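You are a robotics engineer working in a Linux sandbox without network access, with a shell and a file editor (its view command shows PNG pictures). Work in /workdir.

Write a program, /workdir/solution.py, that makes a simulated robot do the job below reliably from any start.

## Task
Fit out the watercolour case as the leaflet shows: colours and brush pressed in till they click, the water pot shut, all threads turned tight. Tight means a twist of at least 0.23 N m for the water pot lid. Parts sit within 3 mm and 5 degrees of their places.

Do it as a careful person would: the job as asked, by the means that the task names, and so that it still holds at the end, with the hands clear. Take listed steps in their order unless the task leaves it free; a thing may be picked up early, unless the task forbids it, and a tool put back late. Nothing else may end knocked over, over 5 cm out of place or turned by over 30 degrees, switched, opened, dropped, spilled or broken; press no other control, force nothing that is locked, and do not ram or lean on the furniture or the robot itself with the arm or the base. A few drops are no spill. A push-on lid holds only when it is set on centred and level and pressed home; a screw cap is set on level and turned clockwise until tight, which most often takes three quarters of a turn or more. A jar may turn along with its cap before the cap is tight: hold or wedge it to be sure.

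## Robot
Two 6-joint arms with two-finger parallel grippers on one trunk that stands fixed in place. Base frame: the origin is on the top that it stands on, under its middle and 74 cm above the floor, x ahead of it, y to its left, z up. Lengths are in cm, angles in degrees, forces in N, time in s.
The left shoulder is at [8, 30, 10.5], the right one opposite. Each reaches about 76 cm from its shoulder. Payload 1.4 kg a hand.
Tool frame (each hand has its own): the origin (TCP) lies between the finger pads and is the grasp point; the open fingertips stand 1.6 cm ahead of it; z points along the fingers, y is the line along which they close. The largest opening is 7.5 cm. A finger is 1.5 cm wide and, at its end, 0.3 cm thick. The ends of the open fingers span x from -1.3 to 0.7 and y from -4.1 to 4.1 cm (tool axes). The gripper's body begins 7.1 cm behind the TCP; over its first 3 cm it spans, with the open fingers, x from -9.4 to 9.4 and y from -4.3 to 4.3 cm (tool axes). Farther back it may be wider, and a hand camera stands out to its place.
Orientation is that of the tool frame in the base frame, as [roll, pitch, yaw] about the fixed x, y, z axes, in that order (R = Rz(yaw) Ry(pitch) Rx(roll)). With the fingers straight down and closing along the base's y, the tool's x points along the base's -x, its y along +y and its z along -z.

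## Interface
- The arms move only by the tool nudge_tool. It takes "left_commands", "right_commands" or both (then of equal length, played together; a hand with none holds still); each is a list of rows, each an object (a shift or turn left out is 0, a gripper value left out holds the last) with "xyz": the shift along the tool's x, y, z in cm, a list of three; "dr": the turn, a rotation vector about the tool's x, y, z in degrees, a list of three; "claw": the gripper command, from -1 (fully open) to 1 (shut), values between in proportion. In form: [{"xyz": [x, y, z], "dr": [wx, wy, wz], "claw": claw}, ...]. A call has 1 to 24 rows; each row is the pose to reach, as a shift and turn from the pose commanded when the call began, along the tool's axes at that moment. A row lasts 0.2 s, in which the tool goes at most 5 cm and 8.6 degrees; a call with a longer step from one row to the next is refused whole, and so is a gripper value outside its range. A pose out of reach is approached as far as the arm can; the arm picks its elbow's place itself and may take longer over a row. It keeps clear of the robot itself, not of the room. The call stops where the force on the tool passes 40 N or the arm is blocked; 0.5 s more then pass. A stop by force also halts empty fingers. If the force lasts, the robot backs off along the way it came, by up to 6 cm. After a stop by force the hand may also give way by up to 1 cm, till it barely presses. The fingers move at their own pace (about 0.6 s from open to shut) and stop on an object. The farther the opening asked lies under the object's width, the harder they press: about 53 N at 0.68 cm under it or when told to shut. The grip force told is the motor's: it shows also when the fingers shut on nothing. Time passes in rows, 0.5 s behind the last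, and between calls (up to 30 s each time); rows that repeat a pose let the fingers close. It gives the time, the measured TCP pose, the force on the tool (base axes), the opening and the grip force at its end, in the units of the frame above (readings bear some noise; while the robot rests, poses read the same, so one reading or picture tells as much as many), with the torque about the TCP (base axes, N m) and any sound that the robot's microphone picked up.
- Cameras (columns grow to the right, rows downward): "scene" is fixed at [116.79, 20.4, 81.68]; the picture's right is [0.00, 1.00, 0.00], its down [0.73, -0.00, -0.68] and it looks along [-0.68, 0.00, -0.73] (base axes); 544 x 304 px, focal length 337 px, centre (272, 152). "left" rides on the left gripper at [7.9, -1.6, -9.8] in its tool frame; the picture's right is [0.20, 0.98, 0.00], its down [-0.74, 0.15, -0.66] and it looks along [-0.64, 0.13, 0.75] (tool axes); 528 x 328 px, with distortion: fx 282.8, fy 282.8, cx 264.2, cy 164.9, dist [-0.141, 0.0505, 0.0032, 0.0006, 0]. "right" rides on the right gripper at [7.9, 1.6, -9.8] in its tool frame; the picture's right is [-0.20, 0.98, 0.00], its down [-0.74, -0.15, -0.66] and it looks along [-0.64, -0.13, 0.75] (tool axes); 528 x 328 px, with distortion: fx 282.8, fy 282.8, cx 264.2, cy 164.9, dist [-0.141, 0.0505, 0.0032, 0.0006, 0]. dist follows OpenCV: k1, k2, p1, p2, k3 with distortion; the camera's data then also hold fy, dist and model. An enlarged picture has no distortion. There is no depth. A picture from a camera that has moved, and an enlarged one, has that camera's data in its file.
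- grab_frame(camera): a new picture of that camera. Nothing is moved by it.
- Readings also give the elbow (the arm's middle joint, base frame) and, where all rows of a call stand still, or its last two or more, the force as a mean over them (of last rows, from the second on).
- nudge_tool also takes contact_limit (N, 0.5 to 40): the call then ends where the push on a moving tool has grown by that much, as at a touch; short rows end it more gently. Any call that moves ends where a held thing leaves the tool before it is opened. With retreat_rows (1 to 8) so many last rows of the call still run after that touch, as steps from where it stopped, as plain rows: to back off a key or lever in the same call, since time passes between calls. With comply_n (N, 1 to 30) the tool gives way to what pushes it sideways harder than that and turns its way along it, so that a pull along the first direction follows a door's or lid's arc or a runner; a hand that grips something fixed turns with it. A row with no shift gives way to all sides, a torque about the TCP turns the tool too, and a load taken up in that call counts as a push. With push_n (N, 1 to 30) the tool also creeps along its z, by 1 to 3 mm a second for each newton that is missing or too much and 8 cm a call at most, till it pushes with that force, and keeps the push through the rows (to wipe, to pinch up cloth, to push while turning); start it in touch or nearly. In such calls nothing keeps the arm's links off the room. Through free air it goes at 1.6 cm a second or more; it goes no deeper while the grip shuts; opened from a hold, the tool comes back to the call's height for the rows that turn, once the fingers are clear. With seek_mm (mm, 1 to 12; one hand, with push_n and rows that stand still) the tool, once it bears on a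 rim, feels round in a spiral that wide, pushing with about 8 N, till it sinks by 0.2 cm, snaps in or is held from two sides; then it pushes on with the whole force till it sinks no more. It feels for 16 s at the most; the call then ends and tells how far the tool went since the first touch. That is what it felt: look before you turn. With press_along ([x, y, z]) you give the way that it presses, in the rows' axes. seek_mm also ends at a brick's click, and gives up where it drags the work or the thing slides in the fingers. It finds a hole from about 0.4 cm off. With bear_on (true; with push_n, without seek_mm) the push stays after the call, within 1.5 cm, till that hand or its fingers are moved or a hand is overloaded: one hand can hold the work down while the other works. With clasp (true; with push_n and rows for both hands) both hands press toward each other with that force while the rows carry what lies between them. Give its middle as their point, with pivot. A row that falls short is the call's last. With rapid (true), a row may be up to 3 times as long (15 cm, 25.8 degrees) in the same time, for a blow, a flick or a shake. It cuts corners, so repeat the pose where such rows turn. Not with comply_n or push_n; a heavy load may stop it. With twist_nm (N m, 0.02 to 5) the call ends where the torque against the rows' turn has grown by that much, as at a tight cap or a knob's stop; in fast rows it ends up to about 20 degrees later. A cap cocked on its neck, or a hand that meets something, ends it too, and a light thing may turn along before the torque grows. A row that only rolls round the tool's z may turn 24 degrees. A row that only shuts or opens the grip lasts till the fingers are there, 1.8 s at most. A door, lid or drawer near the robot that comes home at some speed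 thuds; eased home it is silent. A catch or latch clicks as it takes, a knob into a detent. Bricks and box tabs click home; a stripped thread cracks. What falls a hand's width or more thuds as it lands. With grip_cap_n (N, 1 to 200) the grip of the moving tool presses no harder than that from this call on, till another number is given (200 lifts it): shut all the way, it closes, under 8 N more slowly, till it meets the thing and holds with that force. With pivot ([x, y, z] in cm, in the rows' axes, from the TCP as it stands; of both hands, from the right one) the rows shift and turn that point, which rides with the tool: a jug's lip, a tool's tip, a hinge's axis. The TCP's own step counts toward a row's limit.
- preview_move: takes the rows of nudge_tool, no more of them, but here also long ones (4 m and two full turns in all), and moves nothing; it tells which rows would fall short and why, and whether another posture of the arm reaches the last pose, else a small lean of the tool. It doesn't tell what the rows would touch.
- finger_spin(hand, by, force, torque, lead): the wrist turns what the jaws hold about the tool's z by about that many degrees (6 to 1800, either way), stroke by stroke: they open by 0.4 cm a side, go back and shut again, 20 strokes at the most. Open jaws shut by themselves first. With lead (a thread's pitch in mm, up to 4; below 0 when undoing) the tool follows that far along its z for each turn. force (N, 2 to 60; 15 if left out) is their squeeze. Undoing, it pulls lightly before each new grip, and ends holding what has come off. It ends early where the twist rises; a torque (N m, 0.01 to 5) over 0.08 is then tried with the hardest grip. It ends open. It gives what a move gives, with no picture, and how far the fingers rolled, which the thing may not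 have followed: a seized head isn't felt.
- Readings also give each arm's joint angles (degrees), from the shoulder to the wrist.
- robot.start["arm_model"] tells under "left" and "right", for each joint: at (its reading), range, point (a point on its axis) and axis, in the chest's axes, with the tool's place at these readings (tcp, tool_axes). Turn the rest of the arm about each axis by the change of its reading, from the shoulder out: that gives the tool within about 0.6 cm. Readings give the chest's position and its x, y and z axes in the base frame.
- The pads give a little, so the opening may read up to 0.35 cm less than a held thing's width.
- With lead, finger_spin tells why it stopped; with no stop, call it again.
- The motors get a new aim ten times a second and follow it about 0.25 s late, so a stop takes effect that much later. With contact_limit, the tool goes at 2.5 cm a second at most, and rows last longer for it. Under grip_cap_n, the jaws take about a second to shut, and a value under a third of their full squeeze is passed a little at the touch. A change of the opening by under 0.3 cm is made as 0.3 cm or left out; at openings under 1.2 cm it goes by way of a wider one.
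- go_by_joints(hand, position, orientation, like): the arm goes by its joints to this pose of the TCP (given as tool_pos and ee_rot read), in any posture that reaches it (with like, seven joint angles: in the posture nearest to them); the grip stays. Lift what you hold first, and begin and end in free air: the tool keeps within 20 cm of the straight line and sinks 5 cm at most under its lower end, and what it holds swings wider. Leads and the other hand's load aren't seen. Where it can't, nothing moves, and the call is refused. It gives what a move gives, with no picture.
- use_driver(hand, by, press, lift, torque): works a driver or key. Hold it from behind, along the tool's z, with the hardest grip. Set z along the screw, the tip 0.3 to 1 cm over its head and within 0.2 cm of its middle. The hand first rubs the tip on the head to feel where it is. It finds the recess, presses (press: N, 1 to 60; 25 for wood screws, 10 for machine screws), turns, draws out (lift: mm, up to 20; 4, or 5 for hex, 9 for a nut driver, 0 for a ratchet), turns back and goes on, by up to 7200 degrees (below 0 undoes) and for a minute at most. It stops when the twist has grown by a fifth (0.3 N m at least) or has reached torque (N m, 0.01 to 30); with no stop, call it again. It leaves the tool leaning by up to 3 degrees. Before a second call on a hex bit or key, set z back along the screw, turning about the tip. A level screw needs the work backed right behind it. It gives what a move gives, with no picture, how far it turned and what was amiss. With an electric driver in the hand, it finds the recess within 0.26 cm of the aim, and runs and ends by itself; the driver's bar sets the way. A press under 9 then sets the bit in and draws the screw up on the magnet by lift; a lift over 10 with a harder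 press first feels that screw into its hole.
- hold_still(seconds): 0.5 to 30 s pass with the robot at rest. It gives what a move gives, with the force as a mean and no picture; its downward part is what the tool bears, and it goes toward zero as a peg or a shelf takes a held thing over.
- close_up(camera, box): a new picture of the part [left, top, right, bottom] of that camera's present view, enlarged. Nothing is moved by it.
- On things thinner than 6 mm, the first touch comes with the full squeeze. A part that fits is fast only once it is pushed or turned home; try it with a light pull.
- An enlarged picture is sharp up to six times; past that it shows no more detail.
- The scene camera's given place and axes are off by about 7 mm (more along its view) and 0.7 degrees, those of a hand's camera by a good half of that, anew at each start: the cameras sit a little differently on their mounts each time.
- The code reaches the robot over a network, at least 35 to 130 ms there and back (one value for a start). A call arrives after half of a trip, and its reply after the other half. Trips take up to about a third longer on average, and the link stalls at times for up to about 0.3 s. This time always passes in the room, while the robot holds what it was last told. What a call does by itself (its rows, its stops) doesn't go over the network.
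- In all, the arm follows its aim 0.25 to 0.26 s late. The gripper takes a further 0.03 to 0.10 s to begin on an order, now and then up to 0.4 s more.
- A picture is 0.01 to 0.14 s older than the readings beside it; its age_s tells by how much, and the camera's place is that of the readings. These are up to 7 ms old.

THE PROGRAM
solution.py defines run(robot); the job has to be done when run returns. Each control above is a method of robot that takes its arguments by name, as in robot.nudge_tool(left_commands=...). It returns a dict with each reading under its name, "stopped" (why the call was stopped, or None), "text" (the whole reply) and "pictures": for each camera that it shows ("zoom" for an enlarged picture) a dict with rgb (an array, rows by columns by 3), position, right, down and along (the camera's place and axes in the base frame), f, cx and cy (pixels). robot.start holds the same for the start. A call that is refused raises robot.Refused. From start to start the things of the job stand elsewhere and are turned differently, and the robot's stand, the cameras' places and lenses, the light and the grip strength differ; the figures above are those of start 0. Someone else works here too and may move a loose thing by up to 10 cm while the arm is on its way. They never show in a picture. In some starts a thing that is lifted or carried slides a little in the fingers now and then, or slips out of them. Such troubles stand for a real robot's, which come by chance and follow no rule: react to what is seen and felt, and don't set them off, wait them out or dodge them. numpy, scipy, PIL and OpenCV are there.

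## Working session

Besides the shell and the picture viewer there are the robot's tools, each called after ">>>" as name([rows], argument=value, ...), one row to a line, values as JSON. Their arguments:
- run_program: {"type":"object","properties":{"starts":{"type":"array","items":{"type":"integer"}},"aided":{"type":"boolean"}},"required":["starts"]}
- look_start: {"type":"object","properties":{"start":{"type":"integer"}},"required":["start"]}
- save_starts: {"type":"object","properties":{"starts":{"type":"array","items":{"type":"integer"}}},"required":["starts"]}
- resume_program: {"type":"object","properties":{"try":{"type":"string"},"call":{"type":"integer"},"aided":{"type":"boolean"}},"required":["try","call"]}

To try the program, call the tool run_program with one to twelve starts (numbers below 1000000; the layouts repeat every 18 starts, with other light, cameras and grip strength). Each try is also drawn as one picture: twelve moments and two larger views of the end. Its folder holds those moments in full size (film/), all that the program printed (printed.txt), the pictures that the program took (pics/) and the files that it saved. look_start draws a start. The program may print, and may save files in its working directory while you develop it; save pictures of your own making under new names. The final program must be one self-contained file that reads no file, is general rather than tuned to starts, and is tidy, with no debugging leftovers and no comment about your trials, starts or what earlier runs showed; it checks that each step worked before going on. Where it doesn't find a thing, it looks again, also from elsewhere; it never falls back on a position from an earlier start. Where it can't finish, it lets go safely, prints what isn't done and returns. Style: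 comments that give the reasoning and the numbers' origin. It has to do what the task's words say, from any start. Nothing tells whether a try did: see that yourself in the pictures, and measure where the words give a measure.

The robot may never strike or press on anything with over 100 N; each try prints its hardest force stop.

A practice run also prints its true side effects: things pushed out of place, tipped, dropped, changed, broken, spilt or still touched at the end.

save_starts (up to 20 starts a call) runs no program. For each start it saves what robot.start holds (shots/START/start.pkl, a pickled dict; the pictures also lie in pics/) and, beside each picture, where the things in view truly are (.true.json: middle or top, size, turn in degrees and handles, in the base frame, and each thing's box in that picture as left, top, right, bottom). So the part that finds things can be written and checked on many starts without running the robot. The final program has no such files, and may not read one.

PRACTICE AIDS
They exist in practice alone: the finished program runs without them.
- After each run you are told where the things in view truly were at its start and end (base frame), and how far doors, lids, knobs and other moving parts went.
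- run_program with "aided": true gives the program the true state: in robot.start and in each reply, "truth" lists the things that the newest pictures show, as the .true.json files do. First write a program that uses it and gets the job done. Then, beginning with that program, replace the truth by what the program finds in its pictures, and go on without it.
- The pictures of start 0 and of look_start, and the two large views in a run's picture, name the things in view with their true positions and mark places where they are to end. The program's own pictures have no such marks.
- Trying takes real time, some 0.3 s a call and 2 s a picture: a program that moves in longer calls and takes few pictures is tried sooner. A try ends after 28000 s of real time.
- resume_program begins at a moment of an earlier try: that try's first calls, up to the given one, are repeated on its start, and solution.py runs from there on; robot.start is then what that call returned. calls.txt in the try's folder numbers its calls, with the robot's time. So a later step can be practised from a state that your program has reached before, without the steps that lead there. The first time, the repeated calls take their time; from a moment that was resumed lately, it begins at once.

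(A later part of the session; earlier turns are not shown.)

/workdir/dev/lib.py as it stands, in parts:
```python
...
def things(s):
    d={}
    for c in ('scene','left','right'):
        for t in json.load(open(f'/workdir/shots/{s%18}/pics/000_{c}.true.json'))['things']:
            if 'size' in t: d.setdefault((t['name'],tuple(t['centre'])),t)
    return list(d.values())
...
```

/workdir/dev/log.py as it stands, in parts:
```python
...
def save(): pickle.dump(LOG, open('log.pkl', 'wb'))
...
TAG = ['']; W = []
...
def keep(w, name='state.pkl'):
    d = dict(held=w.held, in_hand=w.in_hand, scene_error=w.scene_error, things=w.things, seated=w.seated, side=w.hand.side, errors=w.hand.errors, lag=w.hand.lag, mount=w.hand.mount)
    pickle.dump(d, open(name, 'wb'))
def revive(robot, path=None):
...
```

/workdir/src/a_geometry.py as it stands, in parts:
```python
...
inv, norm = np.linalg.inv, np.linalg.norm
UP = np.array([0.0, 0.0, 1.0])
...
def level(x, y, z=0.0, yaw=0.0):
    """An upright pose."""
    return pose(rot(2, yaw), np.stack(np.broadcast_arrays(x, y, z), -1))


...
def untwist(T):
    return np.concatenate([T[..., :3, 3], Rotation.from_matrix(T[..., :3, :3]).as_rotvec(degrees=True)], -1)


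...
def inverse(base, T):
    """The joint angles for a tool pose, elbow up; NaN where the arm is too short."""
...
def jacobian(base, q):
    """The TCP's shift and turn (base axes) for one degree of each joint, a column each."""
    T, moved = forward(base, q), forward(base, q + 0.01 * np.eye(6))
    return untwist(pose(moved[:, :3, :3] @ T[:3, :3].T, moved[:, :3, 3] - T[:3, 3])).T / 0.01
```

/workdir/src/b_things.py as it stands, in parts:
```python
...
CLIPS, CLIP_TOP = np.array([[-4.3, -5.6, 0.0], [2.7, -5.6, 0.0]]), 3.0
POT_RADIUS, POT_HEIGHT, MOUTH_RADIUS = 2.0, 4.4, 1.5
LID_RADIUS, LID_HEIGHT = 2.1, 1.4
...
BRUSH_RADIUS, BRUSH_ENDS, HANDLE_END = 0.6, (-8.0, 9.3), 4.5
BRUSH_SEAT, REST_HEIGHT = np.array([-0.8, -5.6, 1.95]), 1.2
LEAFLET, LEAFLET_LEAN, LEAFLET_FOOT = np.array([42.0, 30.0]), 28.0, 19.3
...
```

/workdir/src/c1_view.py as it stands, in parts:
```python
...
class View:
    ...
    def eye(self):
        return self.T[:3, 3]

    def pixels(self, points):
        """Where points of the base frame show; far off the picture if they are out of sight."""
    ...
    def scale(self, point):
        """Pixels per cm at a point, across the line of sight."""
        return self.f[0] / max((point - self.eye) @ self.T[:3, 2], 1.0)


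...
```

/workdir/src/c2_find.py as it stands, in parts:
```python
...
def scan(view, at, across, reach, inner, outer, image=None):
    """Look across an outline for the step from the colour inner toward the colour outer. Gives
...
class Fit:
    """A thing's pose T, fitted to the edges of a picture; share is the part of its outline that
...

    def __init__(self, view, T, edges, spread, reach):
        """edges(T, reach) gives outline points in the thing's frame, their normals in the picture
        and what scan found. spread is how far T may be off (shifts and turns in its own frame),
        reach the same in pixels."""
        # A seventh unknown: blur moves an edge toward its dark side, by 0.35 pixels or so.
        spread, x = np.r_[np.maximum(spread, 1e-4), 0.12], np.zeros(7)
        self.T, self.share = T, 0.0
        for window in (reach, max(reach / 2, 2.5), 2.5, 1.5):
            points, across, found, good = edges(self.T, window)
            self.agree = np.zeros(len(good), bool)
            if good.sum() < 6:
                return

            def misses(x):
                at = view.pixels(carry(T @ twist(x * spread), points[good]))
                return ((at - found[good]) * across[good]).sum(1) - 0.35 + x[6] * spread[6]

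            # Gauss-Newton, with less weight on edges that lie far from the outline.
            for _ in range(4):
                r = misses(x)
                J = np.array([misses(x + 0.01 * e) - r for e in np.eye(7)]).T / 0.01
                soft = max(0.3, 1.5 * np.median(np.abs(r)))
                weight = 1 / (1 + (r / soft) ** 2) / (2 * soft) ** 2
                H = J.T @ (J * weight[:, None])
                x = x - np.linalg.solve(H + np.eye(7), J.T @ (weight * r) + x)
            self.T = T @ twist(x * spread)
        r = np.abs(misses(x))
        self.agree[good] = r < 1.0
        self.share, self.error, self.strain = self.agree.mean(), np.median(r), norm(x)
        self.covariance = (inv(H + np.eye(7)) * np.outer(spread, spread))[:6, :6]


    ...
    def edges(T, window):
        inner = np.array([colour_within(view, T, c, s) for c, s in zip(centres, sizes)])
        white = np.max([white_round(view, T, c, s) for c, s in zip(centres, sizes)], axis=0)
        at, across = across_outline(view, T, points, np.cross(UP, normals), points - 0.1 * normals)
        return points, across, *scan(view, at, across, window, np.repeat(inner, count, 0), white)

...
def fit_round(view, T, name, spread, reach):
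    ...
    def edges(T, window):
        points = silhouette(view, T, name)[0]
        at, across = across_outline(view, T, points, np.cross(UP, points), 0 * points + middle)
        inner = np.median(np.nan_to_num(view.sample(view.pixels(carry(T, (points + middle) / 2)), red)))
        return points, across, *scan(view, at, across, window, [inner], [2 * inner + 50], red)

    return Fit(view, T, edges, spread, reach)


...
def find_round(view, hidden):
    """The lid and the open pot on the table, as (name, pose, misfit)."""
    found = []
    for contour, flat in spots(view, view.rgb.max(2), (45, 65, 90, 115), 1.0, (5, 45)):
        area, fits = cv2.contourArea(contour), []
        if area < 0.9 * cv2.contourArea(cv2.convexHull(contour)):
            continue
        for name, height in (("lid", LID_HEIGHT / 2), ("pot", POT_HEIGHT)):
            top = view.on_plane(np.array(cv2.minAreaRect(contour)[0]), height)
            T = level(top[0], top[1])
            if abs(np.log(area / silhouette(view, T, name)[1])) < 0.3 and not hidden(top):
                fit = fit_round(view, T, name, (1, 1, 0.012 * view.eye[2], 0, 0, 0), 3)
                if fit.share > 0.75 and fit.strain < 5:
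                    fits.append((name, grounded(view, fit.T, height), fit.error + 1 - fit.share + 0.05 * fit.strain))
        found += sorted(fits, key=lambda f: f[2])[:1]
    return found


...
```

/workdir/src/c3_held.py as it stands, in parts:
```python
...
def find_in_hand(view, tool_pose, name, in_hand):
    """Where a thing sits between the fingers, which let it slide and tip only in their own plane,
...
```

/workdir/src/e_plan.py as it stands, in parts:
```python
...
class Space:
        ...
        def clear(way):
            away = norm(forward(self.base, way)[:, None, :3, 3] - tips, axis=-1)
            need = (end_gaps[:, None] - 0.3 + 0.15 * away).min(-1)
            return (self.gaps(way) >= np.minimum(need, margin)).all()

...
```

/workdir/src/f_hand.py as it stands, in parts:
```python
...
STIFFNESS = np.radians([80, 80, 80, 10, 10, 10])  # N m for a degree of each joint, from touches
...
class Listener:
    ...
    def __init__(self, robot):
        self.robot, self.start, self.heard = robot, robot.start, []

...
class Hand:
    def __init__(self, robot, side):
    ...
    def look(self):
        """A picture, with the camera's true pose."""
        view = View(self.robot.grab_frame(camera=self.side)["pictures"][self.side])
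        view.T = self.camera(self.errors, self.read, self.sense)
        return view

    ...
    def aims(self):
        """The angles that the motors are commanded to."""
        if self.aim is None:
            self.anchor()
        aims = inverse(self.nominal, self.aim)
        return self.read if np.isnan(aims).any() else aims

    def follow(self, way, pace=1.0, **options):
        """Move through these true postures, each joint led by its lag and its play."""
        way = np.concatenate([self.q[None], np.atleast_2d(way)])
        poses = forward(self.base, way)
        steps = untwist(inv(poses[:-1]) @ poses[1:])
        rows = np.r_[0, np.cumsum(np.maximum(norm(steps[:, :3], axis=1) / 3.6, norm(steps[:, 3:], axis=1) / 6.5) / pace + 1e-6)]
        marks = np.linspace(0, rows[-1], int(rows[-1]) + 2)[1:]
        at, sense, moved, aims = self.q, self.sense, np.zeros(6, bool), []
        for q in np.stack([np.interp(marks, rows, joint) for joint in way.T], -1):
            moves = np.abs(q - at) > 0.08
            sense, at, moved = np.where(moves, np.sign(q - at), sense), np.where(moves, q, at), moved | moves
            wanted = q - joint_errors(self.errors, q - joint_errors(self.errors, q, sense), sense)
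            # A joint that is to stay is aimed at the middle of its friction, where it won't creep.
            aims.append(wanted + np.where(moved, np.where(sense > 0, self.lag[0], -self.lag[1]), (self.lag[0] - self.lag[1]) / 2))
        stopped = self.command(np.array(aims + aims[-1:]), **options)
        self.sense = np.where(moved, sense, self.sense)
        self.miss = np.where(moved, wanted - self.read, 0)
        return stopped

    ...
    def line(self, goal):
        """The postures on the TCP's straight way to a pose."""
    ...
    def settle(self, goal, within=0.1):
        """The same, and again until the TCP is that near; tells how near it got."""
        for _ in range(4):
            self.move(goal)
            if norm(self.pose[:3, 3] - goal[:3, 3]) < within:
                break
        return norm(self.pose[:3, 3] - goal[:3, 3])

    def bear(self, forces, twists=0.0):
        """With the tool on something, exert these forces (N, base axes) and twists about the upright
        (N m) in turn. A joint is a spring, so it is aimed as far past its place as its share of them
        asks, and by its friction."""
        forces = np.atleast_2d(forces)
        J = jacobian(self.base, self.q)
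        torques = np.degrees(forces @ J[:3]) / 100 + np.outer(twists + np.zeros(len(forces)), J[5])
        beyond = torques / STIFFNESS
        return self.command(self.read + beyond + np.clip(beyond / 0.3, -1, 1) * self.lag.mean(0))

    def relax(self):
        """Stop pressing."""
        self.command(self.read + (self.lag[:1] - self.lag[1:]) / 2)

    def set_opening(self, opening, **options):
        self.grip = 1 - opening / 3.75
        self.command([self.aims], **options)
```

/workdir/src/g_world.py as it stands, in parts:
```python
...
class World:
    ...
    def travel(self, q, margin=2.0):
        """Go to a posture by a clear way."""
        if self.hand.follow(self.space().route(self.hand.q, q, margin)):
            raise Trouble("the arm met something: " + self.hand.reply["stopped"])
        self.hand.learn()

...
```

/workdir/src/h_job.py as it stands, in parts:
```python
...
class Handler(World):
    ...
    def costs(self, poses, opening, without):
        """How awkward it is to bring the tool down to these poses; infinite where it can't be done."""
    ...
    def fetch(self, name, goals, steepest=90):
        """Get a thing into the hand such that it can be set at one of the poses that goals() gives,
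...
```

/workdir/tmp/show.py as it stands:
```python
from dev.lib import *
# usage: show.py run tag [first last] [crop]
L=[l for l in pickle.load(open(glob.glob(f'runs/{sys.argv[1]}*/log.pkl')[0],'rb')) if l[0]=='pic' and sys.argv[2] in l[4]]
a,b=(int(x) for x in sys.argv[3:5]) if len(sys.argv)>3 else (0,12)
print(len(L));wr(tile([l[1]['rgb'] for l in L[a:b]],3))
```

```bash
cd /workdir && python3 - <<'E'
import re
def sub(f,a,b,c=1):
    s=open(f).read(); assert a in s,(f,a); open(f,'w').write(s.replace(a,b,c))
sub('src/b_things.py','POT_RADIUS, POT_HEIGHT, MOUTH_RADIUS = 2.0, 4.4, 1.5','POT_RADIUS, POT_HEIGHT, MOUTH_RADIUS = 2.0, 4.4, 1.58')
sub('src/b_things.py','np.array([-0.8, -5.6, 1.95])','np.array([-0.8, -5.6, 2.07])')
sub('src/c2_find.py','''    def __init__(self, view, T, edges, spread, reach):
        """edges(T, reach) gives outline points in the thing's frame, their normals in the picture
        and what scan found. spread is how far T may be off (shifts and turns in its own frame),
        reach the same in pixels."""''','''    def __init__(self, view, T, edges, spread, reach, slack=1.0):
        """edges(T, reach) gives outline points in the thing's frame, their normals in the picture
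        and what scan found. spread is how far T may be off (shifts and turns in its own frame),
        reach the same in pixels, and slack how many pixels the outline's shape may be off."""''')
sub('src/c2_find.py','for window in (reach, max(reach / 2, 2.5), 2.5, 1.5):','for window in np.maximum((reach, reach / 2, 0, 0), slack + np.array([1.5, 1.5, 1.5, 0.5])):')
sub('src/c2_find.py','self.agree[good] = r < 1.0','self.agree[good] = r < slack')
sub('src/c2_find.py','soft = max(0.3, 1.5 * np.median(np.abs(r)))','soft = max(0.3 * slack, 1.5 * np.median(np.abs(r)))')
sub('src/c2_find.py','''        return points, across, *scan(view, at, across, window, [inner], [2 * inner + 50], red)

    return Fit(view, T, edges, spread, reach)''','''        return points, across, *scan(view, at, across, window, [inner], [2 * inner + 50], red)

    # The pot's rim, 0.2 cm wide, shines in some places and is dark in others.
    return Fit(view, T, edges, spread, reach, max(0.13 * view.scale(T[:3, 3]) * (name == "pot"), 1))''')
sub('src/c2_find.py','(1, 1, 0.012 * view.eye[2], 0, 0, 0), 3)','(1, 1, 0.025 * view.eye[2], 0, 0, 0), 3)')
sub('src/f_hand.py','''    def follow(self, way, pace=1.0, **options):
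        """Move through these true postures, each joint led by its lag and its play."""''','''    def follow(self, way, pace=1.0, press=0.0, **options):
        """Move through these true postures, each joint led by its lag and its play; with press,
        bear down with that force (N) on the way."""''')
sub('src/f_hand.py','''            aims.append(wanted + np.where(moved, np.where(sense > 0, self.lag[0], -self.lag[1]), (self.lag[0] - self.lag[1]) / 2))
''','''            aims.append(wanted + np.where(moved, np.where(sense > 0, self.lag[0], -self.lag[1]), (self.lag[0] - self.lag[1]) / 2))
            if press:
                aims[-1] += self.strain(q, -press * UP)
''')
sub('src/f_hand.py','''    def bear(self, forces, twists=0.0):
        """With the tool on something, exert these forces (N, base axes) and twists about the upright
        (N m) in turn. A joint is a spring, so it is aimed as far past its place as its share of them
        asks, and by its friction."""
        forces = np.atleast_2d(forces)
        J = jacobian(self.base, self.q)
        torques = np.degrees(forces @ J[:3]) / 100 + np.outer(twists + np.zeros(len(forces)), J[5])
        beyond = torques / STIFFNESS
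''','''    def strain(self, q, forces):
        """A joint is a spring: how far past its place it is to be aimed for a force (N, base axes)."""
        return np.degrees(forces @ jacobian(self.base, q)[:3]) / 100 / STIFFNESS

    def bear(self, forces):
        """With the tool on something, exert these forces in turn, over and above the joints' friction."""
        beyond = self.strain(self.q, np.array(forces))
''')
E
cat > dev/e10.py <<'E'

def run(robot):
    w = revive(robot, '/workdir/runs/021_start10/state.pkl'); W.append(w)
    P = w.things; w.table = cv2.convexHull(np.array([T[:2, 3] for T in P.values()], np.float32))
    try: job(w)
    finally: keep(w); save()
def tr(w, key):
    t = w.robot.grab_frame(camera=w.hand.side)['truth']
    return {x['name'][-3:]: (x['centre'], x['yaw'], x['tilt']) for x in t if key in x['name']}
def job(w):
    h = w.hand; heard = w.robot.heard; TAG[0] = 'lid'
    w.fetch('lid', lambda: w.things['pot'] @ level(0, 0, 4.6, np.arange(0, 360, 30)), 0)
    print('grip', h.opening, untwist(w.in_hand))
    az = np.arange(0, 360, 10)
    def at(z, a): return level(*w.things['pot'][:2, 3], z, a) @ inv(w.in_hand)
    ok = w.costs(at(3.3, az), 5, ['pot']) < np.inf; print(az[ok])
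    a0 = [a for a, o, n in zip(az, ok, np.roll(ok, -1)) if o and not n][0] - 10
    w.travel(inverse(h.base, at(11, a0))); v = w.look(); print({n: T[:3, 3] for n, T in w.seen.items()})
    print('in hand', untwist(w.in_hand), end=' '); ih, st = find_in_hand(v, h.pose, 'lid', w.in_hand); print(untwist(ih), st)
    for z in (8.5, 6.5, 5.0):
        h.settle(at(z, a0), .08); v = h.look(); f = fit_round(v, w.things['pot'], 'pot', (.5, .5, .1, 0, 0, 0), 6); print(z, f.share, f.T[:3, 3])
    def state(tag):
        p = h.pose @ w.in_hand
        print(tag, 'pos', p[:3, 3] - w.things['pot'][:3, 3], 'tw %.2f' % ((h.aims - h.read)[5] * STIFFNESS[5]), 'Mz', h.reply[h.side + '_moment'][2], 'Fz', h.reply[h.side + '_wrist_force'][2], h.reply['stopped'] or '', heard or '', tr(w, 'pot')); heard.clear()
    state('over')
    h.follow(h.line(at(3.2, a0)), 0.15); state('down'); h.look()
    h.bear([-5 * UP] * 2); state('5N')
    keep(w, 'on.pkl')
    for stroke, F in enumerate((6, 6, 12)):
        a = a0
        while ok[((a - 30) // 10) % 36]:
            z = (h.pose @ w.in_hand)[2, 3]
            h.follow(inverse(h.base, at(z, a - np.array([10, 20, 30]))), 1.0, F); a -= 30; state('%d %d' % (F, a0 - a))
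        h.look(); h.relax(); h.set_opening(5.4); state('open'); z = (h.pose @ w.in_hand)[2, 3]
        h.follow(inverse(h.base, at(z, np.arange(a, a0 + 1, 10)))); h.settle(at(z, a0), .1); h.look(); h.set_opening(0); state('regrip')
E
./mk dev/log.py dev/layouts.py dev/e10.py; tail -3 runs/021*/calls.txt; ./py tmp/t27.py | awk '$2>6' | tail -18
```

```text
78 77.0 s grab_frame
79 79.0 s nudge_tool
80 79.1 s grab_frame
pot 105
  sc 6.2 slant 72  lid: 1.00 0.00 9.00  pot: 0.99 0.92 0.25 shots/103right
  sc 7.0 slant 54  lid: 1.00 0.00 9.00  pot: 1.02 1.00 0.28 runs/021_start10/pics/008_zoom.png
  sc 7.1 slant 46  lid: 1.00 0.00 9.00  pot: 1.01 1.00 0.22 runs/011_start45/pics/005_zoom.png
  sc 8.1 slant 66  lid: 1.00 0.00 9.00  pot: 1.03 1.00 0.14 shots/12left
  sc 8.3 slant 63  lid: 1.00 0.00 9.00  pot: 0.92 0.75 0.17 shots/134left
  sc 8.5 slant 43  lid: 1.00 0.00 9.00  pot: 1.03 1.00 0.20 runs/011_start36/pics/003_zoom.png
  sc 8.6 slant 35  lid: 1.00 0.00 9.00  pot: 1.01 0.92 0.19 runs/019_start4/pics/006_zoom.png
  sc 8.6 slant 35  lid: 1.00 0.00 9.00  pot: 1.03 1.00 0.14 runs/020_start4/pics/005_zoom.png
  sc 8.8 slant 39  lid: 1.00 0.00 9.00  pot: 1.04 1.00 0.31 runs/012_start1/pics/009_zoom.png
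  sc 8.8 slant 39  lid: 1.00 0.00 9.00  pot: 1.02 0.94 0.38 runs/015_start1/pics/008_zoom.png
  sc 9.1 slant 48  lid: 1.00 0.00 9.00  pot: 1.03 1.00 0.27 runs/012_start2/pics/007_zoom.png
  sc 9.2 slant 48  lid: 1.00 0.00 9.00  pot: 1.05 0.97 0.16 runs/012_start2/pics/009_zoom.png
  sc 9.8 slant 67  lid: 1.00 0.00 9.00  pot: 1.02 0.50 0.13 runs/020_start4:34
  sc 10.1 slant 70  lid: 1.00 0.00 9.00  pot: 0.98 0.00 9.00 runs/020_start4:46
  sc 10.8 slant 75  lid: 1.00 0.00 9.00  pot: 1.02 0.89 0.13 runs/020_start4:40
  sc 12.6 slant 23  lid: 0.85 0.58 0.46  pot: 0.97 0.72 0.28 runs/021_start10:14
  sc 14.4 slant 33  lid: 1.00 0.00 9.00  pot: 1.01 0.86 0.86 shots/7right
```

>>> resume_program(try="021_start10", call=80, aided=true)

```text
start 10: the program ran to its end; ended at 192 s after 105 calls; force stops 0; side effects: pancase lid is still touched; picture: runs/022_start10/film.png
truly, at the start (base frame, cm): watercolour case middle [21.6, -17.0, 1.5], turned -98.0 degrees; water pot middle [29.6, -38.1, 2.2], turned -82.0 degrees; watercolour block middle [13.3, 1.9, 0.8], turned -84.0 degrees; watercolour block middle [37.1, -4.1, 0.8], turned -85.0 degrees; watercolour block middle [34.5, 8.0, 0.8], turned -118.0 degrees; watercolour block middle [9.0, 6.6, 0.8], turned -57.0 degrees; watercolour block middle [19.8, 5.8, 0.8], turned -61.0 degrees; watercolour block middle [22.7, -41.1, 0.8], turned -115.0 degrees; watercolour block middle [17.5, 11.5, 0.8], turned -127.0 degrees; water pot lid middle [32.4, -49.4, 0.7], turned 117.0 degrees; travel brush middle [35.2, -18.2, 1.8], turned -95.0 degrees; brush rest middle [35.2, -17.6, 0.9], turned -95.0 degrees; watercolour leaflet middle [54.0, -12.3, 13.3], turned -95.0 degrees; etching press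 drive gear middle [72.2, 30.0, 7.0], turned to 0.0 degrees (shut 0.0, open 360.0)
truly, at the end (base frame, cm): watercolour case middle [21.6, -17.0, 1.5], turned -98.0 degrees; water pot middle [29.7, -38.2, 2.2], turned -34.0 degrees; watercolour block middle [13.3, 1.9, 0.8], turned -84.0 degrees; watercolour block middle [37.1, -4.1, 0.8], turned -85.0 degrees; watercolour block middle [34.5, 8.0, 0.8], turned -118.0 degrees; watercolour block middle [19.6, -56.1, 0.8], turned -66.0 degrees; watercolour block middle [9.0, 6.6, 0.8], turned -57.0 degrees; watercolour block middle [19.8, 5.8, 0.8], turned -61.0 degrees; watercolour block middle [22.7, -41.1, 0.8], turned -115.0 degrees; watercolour block middle [17.5, 11.5, 0.8], turned -127.0 degrees; water pot lid middle [29.7, -38.2, 4.5], turned 26.0 degrees; travel brush middle [16.1, -16.1, 2.7], turned -97.0 degrees; brush rest middle [35.2, -17.6, 0.9], turned -95.0 degrees; etching press drive gear middle [72.2, 30.0, 7.0], turned to 0.0 degrees (shut 0.0, open 360.0); watercolour leaflet middle [54.0, -12.3, 13.3], turned -95.0 degrees
truly, parts that move: etching press drive gear turns from 0 (shut) to 360 (open) degrees: 0 at the start, 0 to 0 on the way, 0 at the end
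07 4.09] tw -0.11 Mz -0.07 Fz 1.5   {'pot': ([29.7, -37.8, 2.2], 143.0, 0), 'lid': ([29.7, -37.8, 4.7], 86.0, 0)}
6 30 pos [0.41 0.01 4.05] tw 0.24 Mz 0.09 Fz 3.5   {'pot': ([30.1, -37.9, 2.2], 114.0, 0), 'lid': ([30.1, -37.9, 4.7], 56.0, 0)}
6 60 pos [ 0.14 -0.22  4.05] tw 0.25 Mz 0.07 Fz 3.2   {'pot': ([29.8, -38.2, 2.2], 83.0, 0), 'lid': ([29.8, -38.2, 4.7], 26.0, 0)}
6 90 pos [ 0.23 -0.18  4.05] tw 0.29 Mz 0.06 Fz 2.7   {'pot': ([29.9, -38.2, 2.2], 55.0, 0), 'lid': ([29.9, -38.2, 4.7], -4.0, 0)}
6 120 pos [-0.12 -0.37  4.02] tw 0.29 Mz 0.11 Fz 5.9   {'pot': ([29.5, -38.4, 2.2], 26.0, 0), 'lid': ([29.5, -38.4, 4.7], -34.0, 0)}
6 150 pos [-0.15 -0.22  4.01] tw 0.34 Mz 0.11 Fz 8.1   {'pot': ([29.5, -38.3, 2.2], 19.0, 0), 'lid': ([29.5, -38.3, 4.7], -64.0, 0)}
6 180 pos [-0.17 -0.22  4.  ] tw 0.32 Mz 0.04 Fz 8.6   {'pot': ([29.5, -38.3, 2.2], 17.0, 0), 'lid': ([29.5, -38.3, 4.6], -94.0, 0)}
6 210 pos [-0.2  0.2  4. ] tw 0.27 Mz 0.11 Fz 5.5   {'pot': ([29.4, -37.8, 2.2], -11.0, 1), 'lid': ([29.4, -37.8, 4.6], -124.0, 1)}
open pos [-0.14  0.17  4.04] tw -0.03 Mz -0.02 Fz 0.0   {'pot': ([29.4, -37.8, 2.2], -12.0, 0), 'lid': ([29.4, -37.8, 4.6], -124.0, 0)}
regrip pos [0.06 0.01 4.01] tw 0.11 Mz 0.07 Fz 3.4   {'pot': ([29.6, -37.8, 2.2], -11.0, 0), 'lid': ([29.7, -37.8, 4.6], -124.0, 0)}
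12 30 pos [0.05 0.07 3.91] tw 0.29 Mz 0.11 Fz 8.2   {'pot': ([29.7, -37.8, 2.2], -14.0, 1), 'lid': ([29.7, -37.8, 4.6], -153.0, 1)}
12 60 pos [0.03 0.12 3.87] tw 0.23 Mz 0.09 Fz 8.8   {'pot': ([29.7, -37.8, 2.2], -16.0, 1), 'lid': ([29.7, -37.8, 4.6], 176.0, 1)}
12 90 pos [0.05 0.12 3.85] tw 0.16 Mz 0.07 Fz 9.3   {'pot': ([29.8, -37.8, 2.2], -18.0, 1), 'lid': ([29.8, -37.8, 4.6], 146.0, 1)}
12 120 pos [-0.03  0.09  3.83] tw 0.18 Mz 0.08 Fz 11.5   {'pot': ([29.8, -37.9, 2.2], -20.0, 1), 'lid': ([29.7, -37.9, 4.5], 116.0, 1)}
12 150 pos [0.04 0.09 3.8 ] tw 0.24 Mz 0.07 Fz 12.6   {'pot': ([29.8, -37.9, 2.2], -22.0, 0), 'lid': ([29.8, -37.9, 4.5], 87.0, 1)}
12 180 pos [0.07 0.02 3.8 ] tw 0.26 Mz 0.06 Fz 13.5   {'pot': ([29.8, -38.1, 2.2], -26.0, 1), 'lid': ([29.7, -38.1, 4.5], 57.0, 1)}
12 210 pos [-0.05 -0.05  3.82] tw 0.21 Mz 0.08 Fz 11.5   {'pot': ([29.6, -38.2, 2.2], -34.0, 1), 'lid': ([29.6, -38.2, 4.5], 26.0, 1)}
open pos [ 0.01 -0.09  3.88] tw -0.02 Mz -0.01 Fz -0.1   {'pot': ([29.6, -38.2, 2.2], -34.0, 0), 'lid': ([29.6, -38.2, 4.5], 26.0, 0)}
regrip pos [0.06 0.   3.91] tw 0.02 Mz 0.01 Fz 2.4   {'pot': ([29.7, -38.2, 2.2], -34.0, 0), 'lid': ([29.7, -38.2, 4.5], 26.0, 0)}
```

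```bash
cd /workdir; head -24 runs/022*/printed.txt; ./py tmp/show.py 022 lid 0 12
```

```text
grip 4.03 [   0.06    0.      1.88 -127.25 -127.25    0.06]
[  0  10  20  30  40  50  60  70  80  90 100 110 120 130 140 150 160 170 180 190 310 320 330 340 350]
{'red': array([37.34, -3.  ,  0.  ]), 'pot': array([ 30.37, -37.39,   0.  ])}
in hand [   0.06    0.      1.88 -127.25 -127.25    0.06] [   0.02   -0.04    1.95 -127.25 -127.25    0.06] 0.7312978871917358
8.5 0.5277777777777778 [ 30.38 -37.39  -0.01]
6.5 0.19444444444444445 [ 30.43 -37.33   0.  ]
5.0 0.0 [ 30.37 -37.39   0.  ]
over pos [0.02 0.08 5.  ] tw 0.00 Mz 0.01 Fz -1.4   {'pot': ([29.6, -38.1, 2.2], -82.0, 0), 'lid': ([29.6, -38.0, 5.7], -64.0, 0)}
down pos [ 0.3  -0.29  4.1 ] tw 0.01 Mz 0.04 Fz 7.1   {'pot': ([29.9, -38.4, 2.2], -82.0, 1), 'lid': ([29.9, -38.4, 4.8], -64.0, 1)}
5N pos [ 0.23 -0.31  4.04] tw 0.01 Mz -0.04 Fz 10.5   {'pot': ([29.9, -38.4, 2.2], -82.0, 1), 'lid': ([29.9, -38.4, 4.8], -64.0, 1)}
6 30 pos [0.23 0.05 4.03] tw 0.25 Mz 0.13 Fz 3.2   {'pot': ([29.9, -38.0, 2.2], -112.0, 0), 'lid': ([29.9, -38.0, 4.8], -93.0, 1)}
6 60 pos [ 0.06 -0.3   4.02] tw 0.23 Mz 0.03 Fz 3.7   {'pot': ([29.6, -38.4, 2.2], -142.0, 1), 'lid': ([29.6, -38.4, 4.8], -124.0, 1)}
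6 90 pos [ 0.12 -0.19  4.01] tw 0.27 Mz 0.06 Fz 3.2   {'pot': ([29.7, -38.2, 2.2], -172.0, 0), 'lid': ([29.7, -38.2, 4.8], -154.0, 0)}
6 120 pos [-0.02 -0.33  3.99] tw 0.26 Mz 0.05 Fz 7.7   {'pot': ([29.6, -38.3, 2.2], 179.0, 0), 'lid': ([29.6, -38.3, 4.7], 176.0, 1)}
6 150 pos [-0.34 -0.17  3.99] tw 0.30 Mz 0.11 Fz 8.4   {'pot': ([29.2, -38.1, 2.2], 162.0, 1), 'lid': ([29.3, -38.1, 4.7], 147.0, 1)}
6 180 pos [-0.25  0.03  3.97] tw 0.35 Mz 0.06 Fz 8.5   {'pot': ([29.4, -37.8, 2.2], 150.0, 0), 'lid': ([29.4, -37.9, 4.7], 117.0, 0)}
6 210 pos [-0.29  0.14  3.98] tw 0.26 Mz 0.11 Fz 6.1   {'pot': ([29.3, -37.8, 2.2], 144.0, 1), 'lid': ([29.4, -37.8, 4.7], 87.0, 1)}
open pos [-0.27  0.1   4.04] tw -0.05 Mz -0.03 Fz 0.0   {'pot': ([29.3, -37.8, 2.2], 143.0, 0), 'lid': ([29.3, -37.8, 4.7], 87.0, 0)}
regrip pos [0.06 0.07 4.09] tw -0.11 Mz -0.07 Fz 1.5   {'pot': ([29.7, -37.8, 2.2], 143.0, 0), 'lid': ([29.7, -37.8, 4.7], 86.0, 0)}
6 30 pos [0.41 0.01 4.05] tw 0.24 Mz 0.09 Fz 3.5   {'pot': ([30.1, -37.9, 2.2], 114.0, 0), 'lid': ([30.1, -37.9, 4.7], 56.0, 0)}
6 60 pos [ 0.14 -0.22  4.05] tw 0.25 Mz 0.07 Fz 3.2   {'pot': ([29.8, -38.2, 2.2], 83.0, 0), 'lid': ([29.8, -38.2, 4.7], 26.0, 0)}
6 90 pos [ 0.23 -0.18  4.05] tw 0.29 Mz 0.06 Fz 2.7   {'pot': ([29.9, -38.2, 2.2], 55.0, 0), 'lid': ([29.9, -38.2, 4.7], -4.0, 0)}
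6 120 pos [-0.12 -0.37  4.02] tw 0.29 Mz 0.11 Fz 5.9   {'pot': ([29.5, -38.4, 2.2], 26.0, 0), 'lid': ([29.5, -38.4, 4.7], -34.0, 0)}
6 150 pos [-0.15 -0.22  4.01] tw 0.34 Mz 0.11 Fz 8.1   {'pot': ([29.5, -38.3, 2.2], 19.0, 0), 'lid': ([29.5, -38.3, 4.7], -64.0, 0)}
12
```

View /workdir/tmp/a.png

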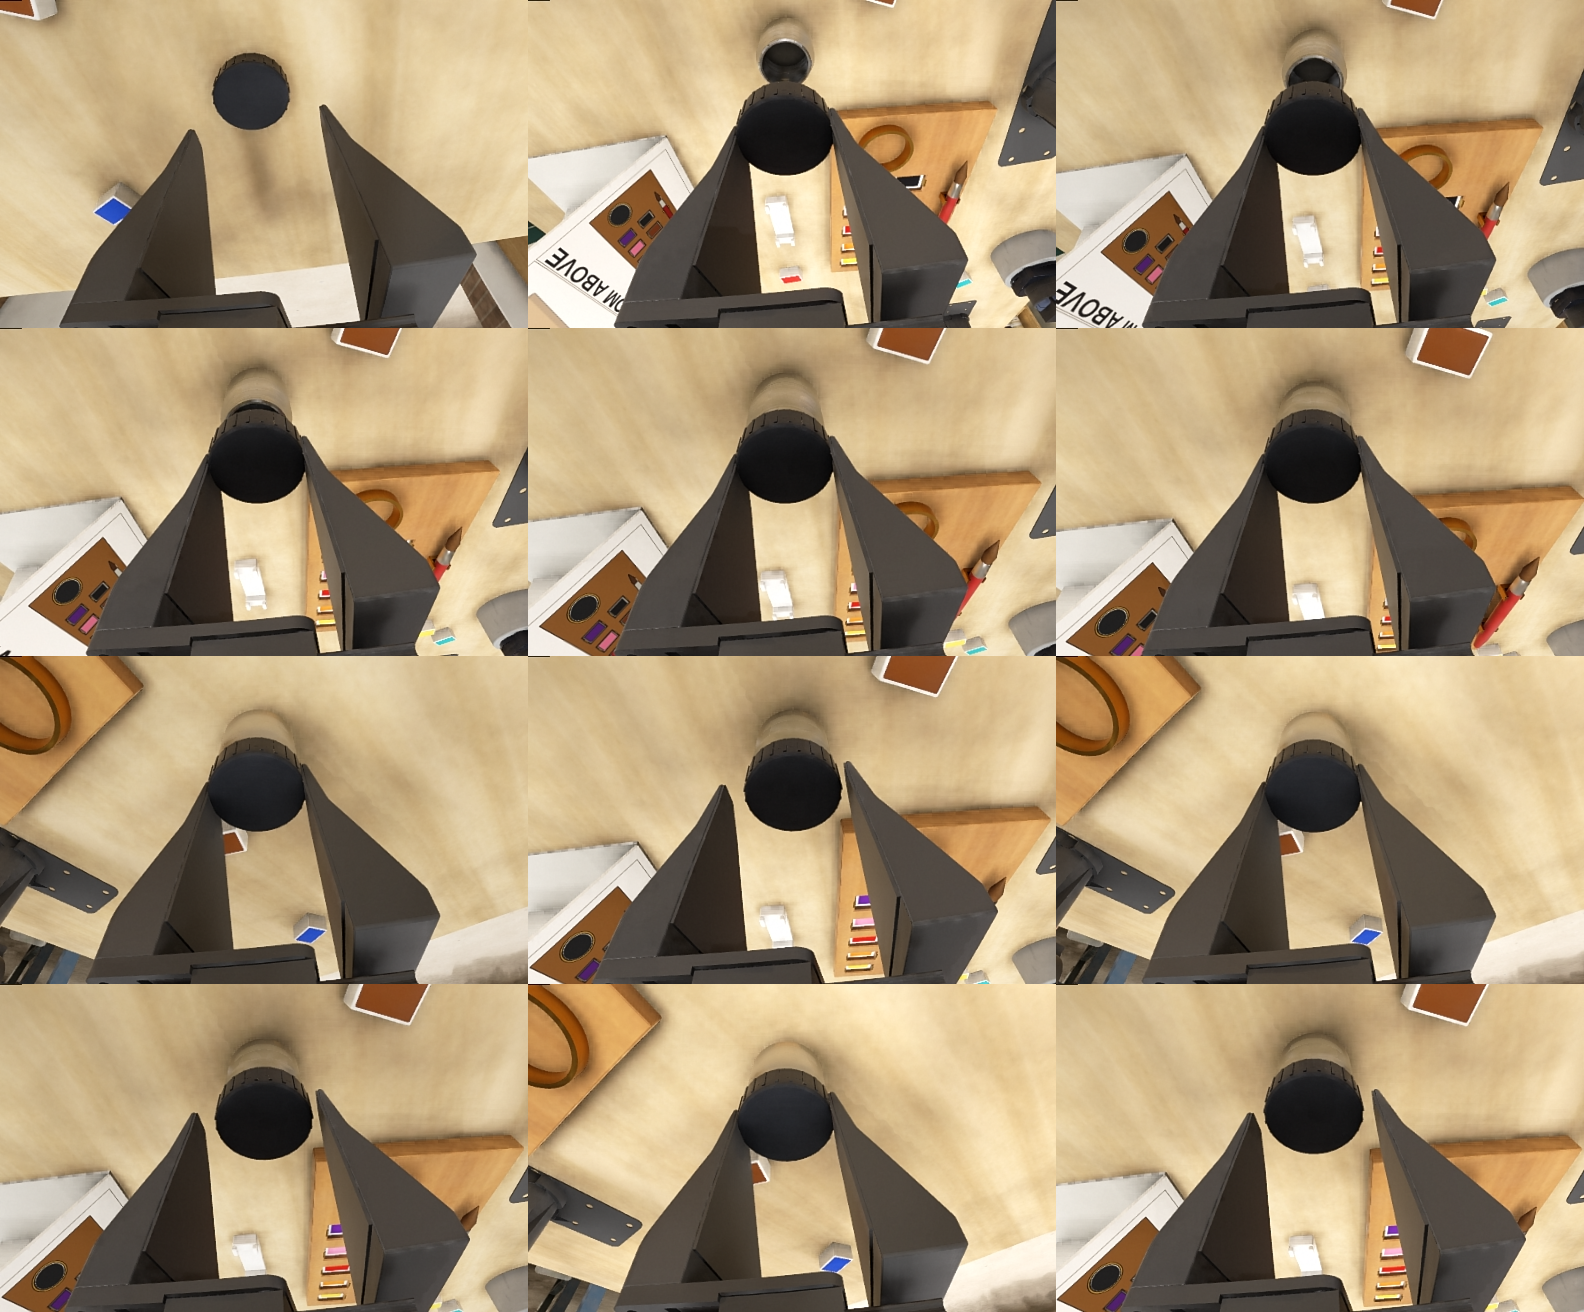

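```bash
cd /workdir && tail -2 runs/022*/calls.txt; cat > dev/e11.py <<'E'

def run(robot):
    w = revive(robot, '/workdir/runs/022_start10/state.pkl'); W.append(w)
    try: job(w)
    finally: keep(w); save()
def tr(w, key):
    t = w.robot.grab_frame(camera=w.hand.side)['truth']
    return [(x['centre'], x['yaw'], x['tilt']) for x in t if key in x['name']]
def job(w):
    h = w.hand; heard = w.robot.heard; TAG[0] = 'lid'
    def at(z, a): return level(*w.things['pot'][:2, 3], z, a) @ inv(w.in_hand)
    a0 = 180
    def state(tag):
        p = h.pose @ w.in_hand; t = tr(w, 'pot')
        print(tag, p[:3, 3] - w.things['pot'][:3, 3], 'tw %.2f' % ((h.aims - h.read)[5] * STIFFNESS[5]), 'Mz', h.reply[h.side + '_moment'][2], 'F', h.reply[h.side + '_wrist_force'], h.reply['stopped'] or '', heard or '', t[0][1], (t[0][1] - t[1][1]) % 360, t[1][0][2], t[1][2]); heard.clear()
    for stroke, F in enumerate((20, 20, 28)):
        a = a0; z = (h.pose @ w.in_hand)[2, 3]
        while a > -30:
            z = (h.pose @ w.in_hand)[2, 3]
            h.follow(inverse(h.base, at(z, a - np.array([10, 20, 30]))), 1.0, F); a -= 30; state('%d %d' % (F, a0 - a))
        h.relax(); h.set_opening(5.4); state('open'); z = (h.pose @ w.in_hand)[2, 3]
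        h.follow(inverse(h.base, at(z, np.arange(a, a0 + 1, 10)))); h.settle(at(z, a0), .1); h.set_opening(0); state('regrip')
    print(h.reply['text'])
E
./mk dev/log.py dev/layouts.py dev/e11.py
```

```text
184 191.8 s nudge_tool
185 191.9 s grab_frame
```

>>> resume_program(try="022_start10", call=185, aided=true)

```text
start 10: the program ran to its end; ended at 278 s after 74 calls; force stops 0; side effects: pancase lid is still touched; picture: runs/023_start10/film.png
truly, at the start (base frame, cm): watercolour case middle [21.6, -17.0, 1.5], turned -98.0 degrees; water pot middle [29.6, -38.1, 2.2], turned -82.0 degrees; watercolour block middle [13.3, 1.9, 0.8], turned -84.0 degrees; watercolour block middle [37.1, -4.1, 0.8], turned -85.0 degrees; watercolour block middle [34.5, 8.0, 0.8], turned -118.0 degrees; watercolour block middle [9.0, 6.6, 0.8], turned -57.0 degrees; watercolour block middle [19.8, 5.8, 0.8], turned -61.0 degrees; watercolour block middle [22.7, -41.1, 0.8], turned -115.0 degrees; watercolour block middle [17.5, 11.5, 0.8], turned -127.0 degrees; water pot lid middle [32.4, -49.4, 0.7], turned 117.0 degrees; travel brush middle [35.2, -18.2, 1.8], turned -95.0 degrees; brush rest middle [35.2, -17.6, 0.9], turned -95.0 degrees; watercolour leaflet middle [54.0, -12.3, 13.3], turned -95.0 degrees; etching press drive gear middle [72.2, 30.0, 7.0], turned to 0.0 degrees (shut 0.0, open 360.0)
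truly, at the end (base frame, cm): watercolour case middle [21.6, -17.0, 1.5], turned -98.0 degrees; water pot middle [29.5, -37.7, 2.3], turned -63.0 degrees; watercolour block middle [13.3, 1.9, 0.8], turned -84.0 degrees; watercolour block middle [37.1, -4.1, 0.8], turned -85.0 degrees; watercolour block middle [34.5, 8.0, 0.8], turned -118.0 degrees; watercolour block middle [19.6, -56.1, 0.8], turned -66.0 degrees; watercolour block middle [9.0, 6.6, 0.8], turned -57.0 degrees; watercolour block middle [19.8, 5.8, 0.8], turned -61.0 degrees; watercolour block middle [22.7, -41.1, 0.8], turned -115.0 degrees; watercolour block middle [17.5, 11.5, 0.8], turned -127.0 degrees; water pot lid middle [29.5, -37.7, 4.4], turned 153.0 degrees; travel brush middle [16.1, -16.1, 2.7], turned -97.0 degrees; brush rest middle [35.2, -17.6, 0.9], turned -95.0 degrees; etching press drive gear middle [72.2, 30.0, 7.0], turned to 0.0 degrees (shut 0.0, open 360.0); watercolour leaflet middle [54.0, -12.3, 13.3], turned -95.0 degrees
truly, parts that move: etching press drive gear turns from 0 (shut) to 360 (open) degrees: 0 at the start, 0 to 0 on the way, 0 at the end
.21 F [1.3, -2.2, 19.2]   -45.0 139.0 4.3 0
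open [-0.31 -0.34  3.69] tw -0.05 Mz -0.03 F [-1.2, 1.3, -1.3]   -45.0 140.0 4.3 0
regrip [-0.04  0.01  3.68] tw 0.03 Mz -0.03 F [-2.3, 0.3, 0.0]   -45.0 140.0 4.3 0
20 30 [0.31 0.14 3.51] tw 0.34 Mz 0.19 F [-2.9, 2.0, 17.6]   -74.0 140.0 4.3 0
20 60 [ 0.31 -0.01  3.5 ] tw 0.33 Mz 0.19 F [-3.4, 2.2, 17.5]   -104.0 140.0 4.3 0
20 90 [ 0.03 -0.06  3.5 ] tw 0.33 Mz 0.14 F [-3.2, 1.5, 17.3]   -134.0 140.0 4.3 1
20 120 [-0.22 -0.05  3.5 ] tw 0.34 Mz 0.19 F [1.3, 0.4, 20.4]   -163.0 141.0 4.3 0
20 150 [-0.4   0.02  3.5 ] tw 0.39 Mz 0.14 F [1.6, -0.4, 21.5]   167.0 141.0 4.3 0
20 180 [-0.37  0.12  3.5 ] tw 0.37 Mz 0.14 F [1.0, -0.2, 21.8]   137.0 141.0 4.3 0
20 210 [-0.29  0.28  3.46] tw 0.31 Mz 0.18 F [1.9, -0.3, 20.2]   107.0 141.0 4.3 0
open [-0.16  0.23  3.6 ] tw -0.03 Mz 0.04 F [-0.9, 0.4, -0.8]   106.0 140.0 4.3 0
regrip [-0.01  0.04  3.57] tw -0.13 Mz 0.02 F [1.9, 1.0, 0.2]   106.0 140.0 4.3 0
28 30 [-0.02  0.29  3.13] tw 0.32 Mz 0.23 F [-1.8, 1.0, 23.9]   79.0 142.0 4.3 0
28 60 [0.15 0.24 3.09] tw 0.38 Mz 0.27 F [-1.9, 1.6, 26.7]   50.0 143.0 4.3 0
28 90 [0.12 0.07 3.1 ] tw 0.40 Mz 0.22 F [-1.8, 1.1, 25.9]   21.0 144.0 4.3 0
28 120 [-0.23 -0.07  3.22] tw 0.41 Mz 0.2 F [0.5, 0.4, 29.3]   -9.0 144.0 4.3 1
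28 150 [-0.19 -0.04  3.23] tw 0.46 Mz 0.21 F [1.9, -0.6, 28.0]   -38.0 145.0 4.3 0
28 180 [-0.38 -0.13  3.07] tw 0.42 Mz 0.19 F [1.0, -0.5, 27.9]   -69.0 144.0 4.3 1
28 210 [-0.62 -0.19  2.97] tw 0.49 Mz 0.22 F [1.0, -1.0, 28.3]   -99.0 144.0 4.3 0
open [-0.27 -0.28  3.47] tw -0.11 Mz -0.05 F [-0.4, 1.7, 0.9]   -100.0 144.0 4.3 0
regrip [-0.1  -0.01  3.55] tw 0.01 Mz 0.03 F [0.8, -0.2, 0.5]   -63.0 144.0 4.4 0
t: 278.2
left_tool_pos: [40.01, 29.19, 11.52]
left_ee_rot: [-178.8, 0.4, -179.8]
left_wrist_force: [0.8, 0.2, -0.8]
left_mean force: [0.22, -0.02, -0.2]
left_moment: [0.0, -0.04, 0.0]
left_gripper_width: 7.49
left_finger_force: 0.0
left_joint angles: [0.7, 24.8, 0.0, 76.5, 78.3, 88.8, 0.9]
left_elbow: [19.11, 29.79, 34.5]
right_tool_pos: [29.47, -38.0, 5.43]
right_ee_rot: [177.5, -2.5, -89.8]
right_wrist_force: [0.8, -0.2, 0.5]
right_mean force: [1.82, -0.44, -0.15]
right_moment: [-0.04, -0.06, 0.03]
right_gripper_width: 4.06
right_finger_force: 55.4
right_joint angles: [-6.8, -3.0, 0.0, 124.5, 60.7, 92.8, -96.8]
right_elbow: [6.6, -30.1, 36.9]
right joints allow a turn about the tool's z of: [230.0, -20.0]
chest position: [-0.01, -0.01, 10.5]
chest axes: [[1.0, 0.0, 0.0], [0.0, 1.0, 0.0], [0.0, 0.0, 1.0]]
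```

```bash
cd /workdir; head -22 runs/023*/printed.txt
```

```text
20 30 [0.18 0.13 3.72] tw 0.23 Mz 0.11 F [-2.6, 0.8, 17.5]   -35.0 329.0 4.4 0
20 60 [ 0.4  -0.01  3.68] tw 0.25 Mz 0.05 F [-2.3, 1.1, 17.6]   -36.0 358.0 4.4 0
20 90 [ 0.4  -0.2   3.68] tw 0.24 Mz 0.1 F [-1.9, 0.7, 17.4]   -37.0 27.0 4.4 0
20 120 [ 0.26 -0.4   3.67] tw 0.29 Mz 0.08 F [4.6, -2.4, 20.0]   -38.0 56.0 4.4 1
20 150 [ 0.07 -0.48  3.64] tw 0.28 Mz 0.08 F [2.3, -2.5, 21.0]   -39.0 85.0 4.4 1
20 180 [-0.16 -0.42  3.61] tw 0.25 Mz 0.06 F [1.7, -2.2, 21.7]   -40.0 114.0 4.3 1
20 210 [-0.45 -0.26  3.51] tw 0.27 Mz 0.21 F [1.3, -2.2, 19.2]   -45.0 139.0 4.3 0
open [-0.31 -0.34  3.69] tw -0.05 Mz -0.03 F [-1.2, 1.3, -1.3]   -45.0 140.0 4.3 0
regrip [-0.04  0.01  3.68] tw 0.03 Mz -0.03 F [-2.3, 0.3, 0.0]   -45.0 140.0 4.3 0
20 30 [0.31 0.14 3.51] tw 0.34 Mz 0.19 F [-2.9, 2.0, 17.6]   -74.0 140.0 4.3 0
20 60 [ 0.31 -0.01  3.5 ] tw 0.33 Mz 0.19 F [-3.4, 2.2, 17.5]   -104.0 140.0 4.3 0
20 90 [ 0.03 -0.06  3.5 ] tw 0.33 Mz 0.14 F [-3.2, 1.5, 17.3]   -134.0 140.0 4.3 1
20 120 [-0.22 -0.05  3.5 ] tw 0.34 Mz 0.19 F [1.3, 0.4, 20.4]   -163.0 141.0 4.3 0
20 150 [-0.4   0.02  3.5 ] tw 0.39 Mz 0.14 F [1.6, -0.4, 21.5]   167.0 141.0 4.3 0
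20 180 [-0.37  0.12  3.5 ] tw 0.37 Mz 0.14 F [1.0, -0.2, 21.8]   137.0 141.0 4.3 0
20 210 [-0.29  0.28  3.46] tw 0.31 Mz 0.18 F [1.9, -0.3, 20.2]   107.0 141.0 4.3 0
open [-0.16  0.23  3.6 ] tw -0.03 Mz 0.04 F [-0.9, 0.4, -0.8]   106.0 140.0 4.3 0
regrip [-0.01  0.04  3.57] tw -0.13 Mz 0.02 F [1.9, 1.0, 0.2]   106.0 140.0 4.3 0
28 30 [-0.02  0.29  3.13] tw 0.32 Mz 0.23 F [-1.8, 1.0, 23.9]   79.0 142.0 4.3 0
28 60 [0.15 0.24 3.09] tw 0.38 Mz 0.27 F [-1.9, 1.6, 26.7]   50.0 143.0 4.3 0
28 90 [0.12 0.07 3.1 ] tw 0.40 Mz 0.22 F [-1.8, 1.1, 25.9]   21.0 144.0 4.3 0
28 120 [-0.23 -0.07  3.22] tw 0.41 Mz 0.2 F [0.5, 0.4, 29.3]   -9.0 144.0 4.3 1
```

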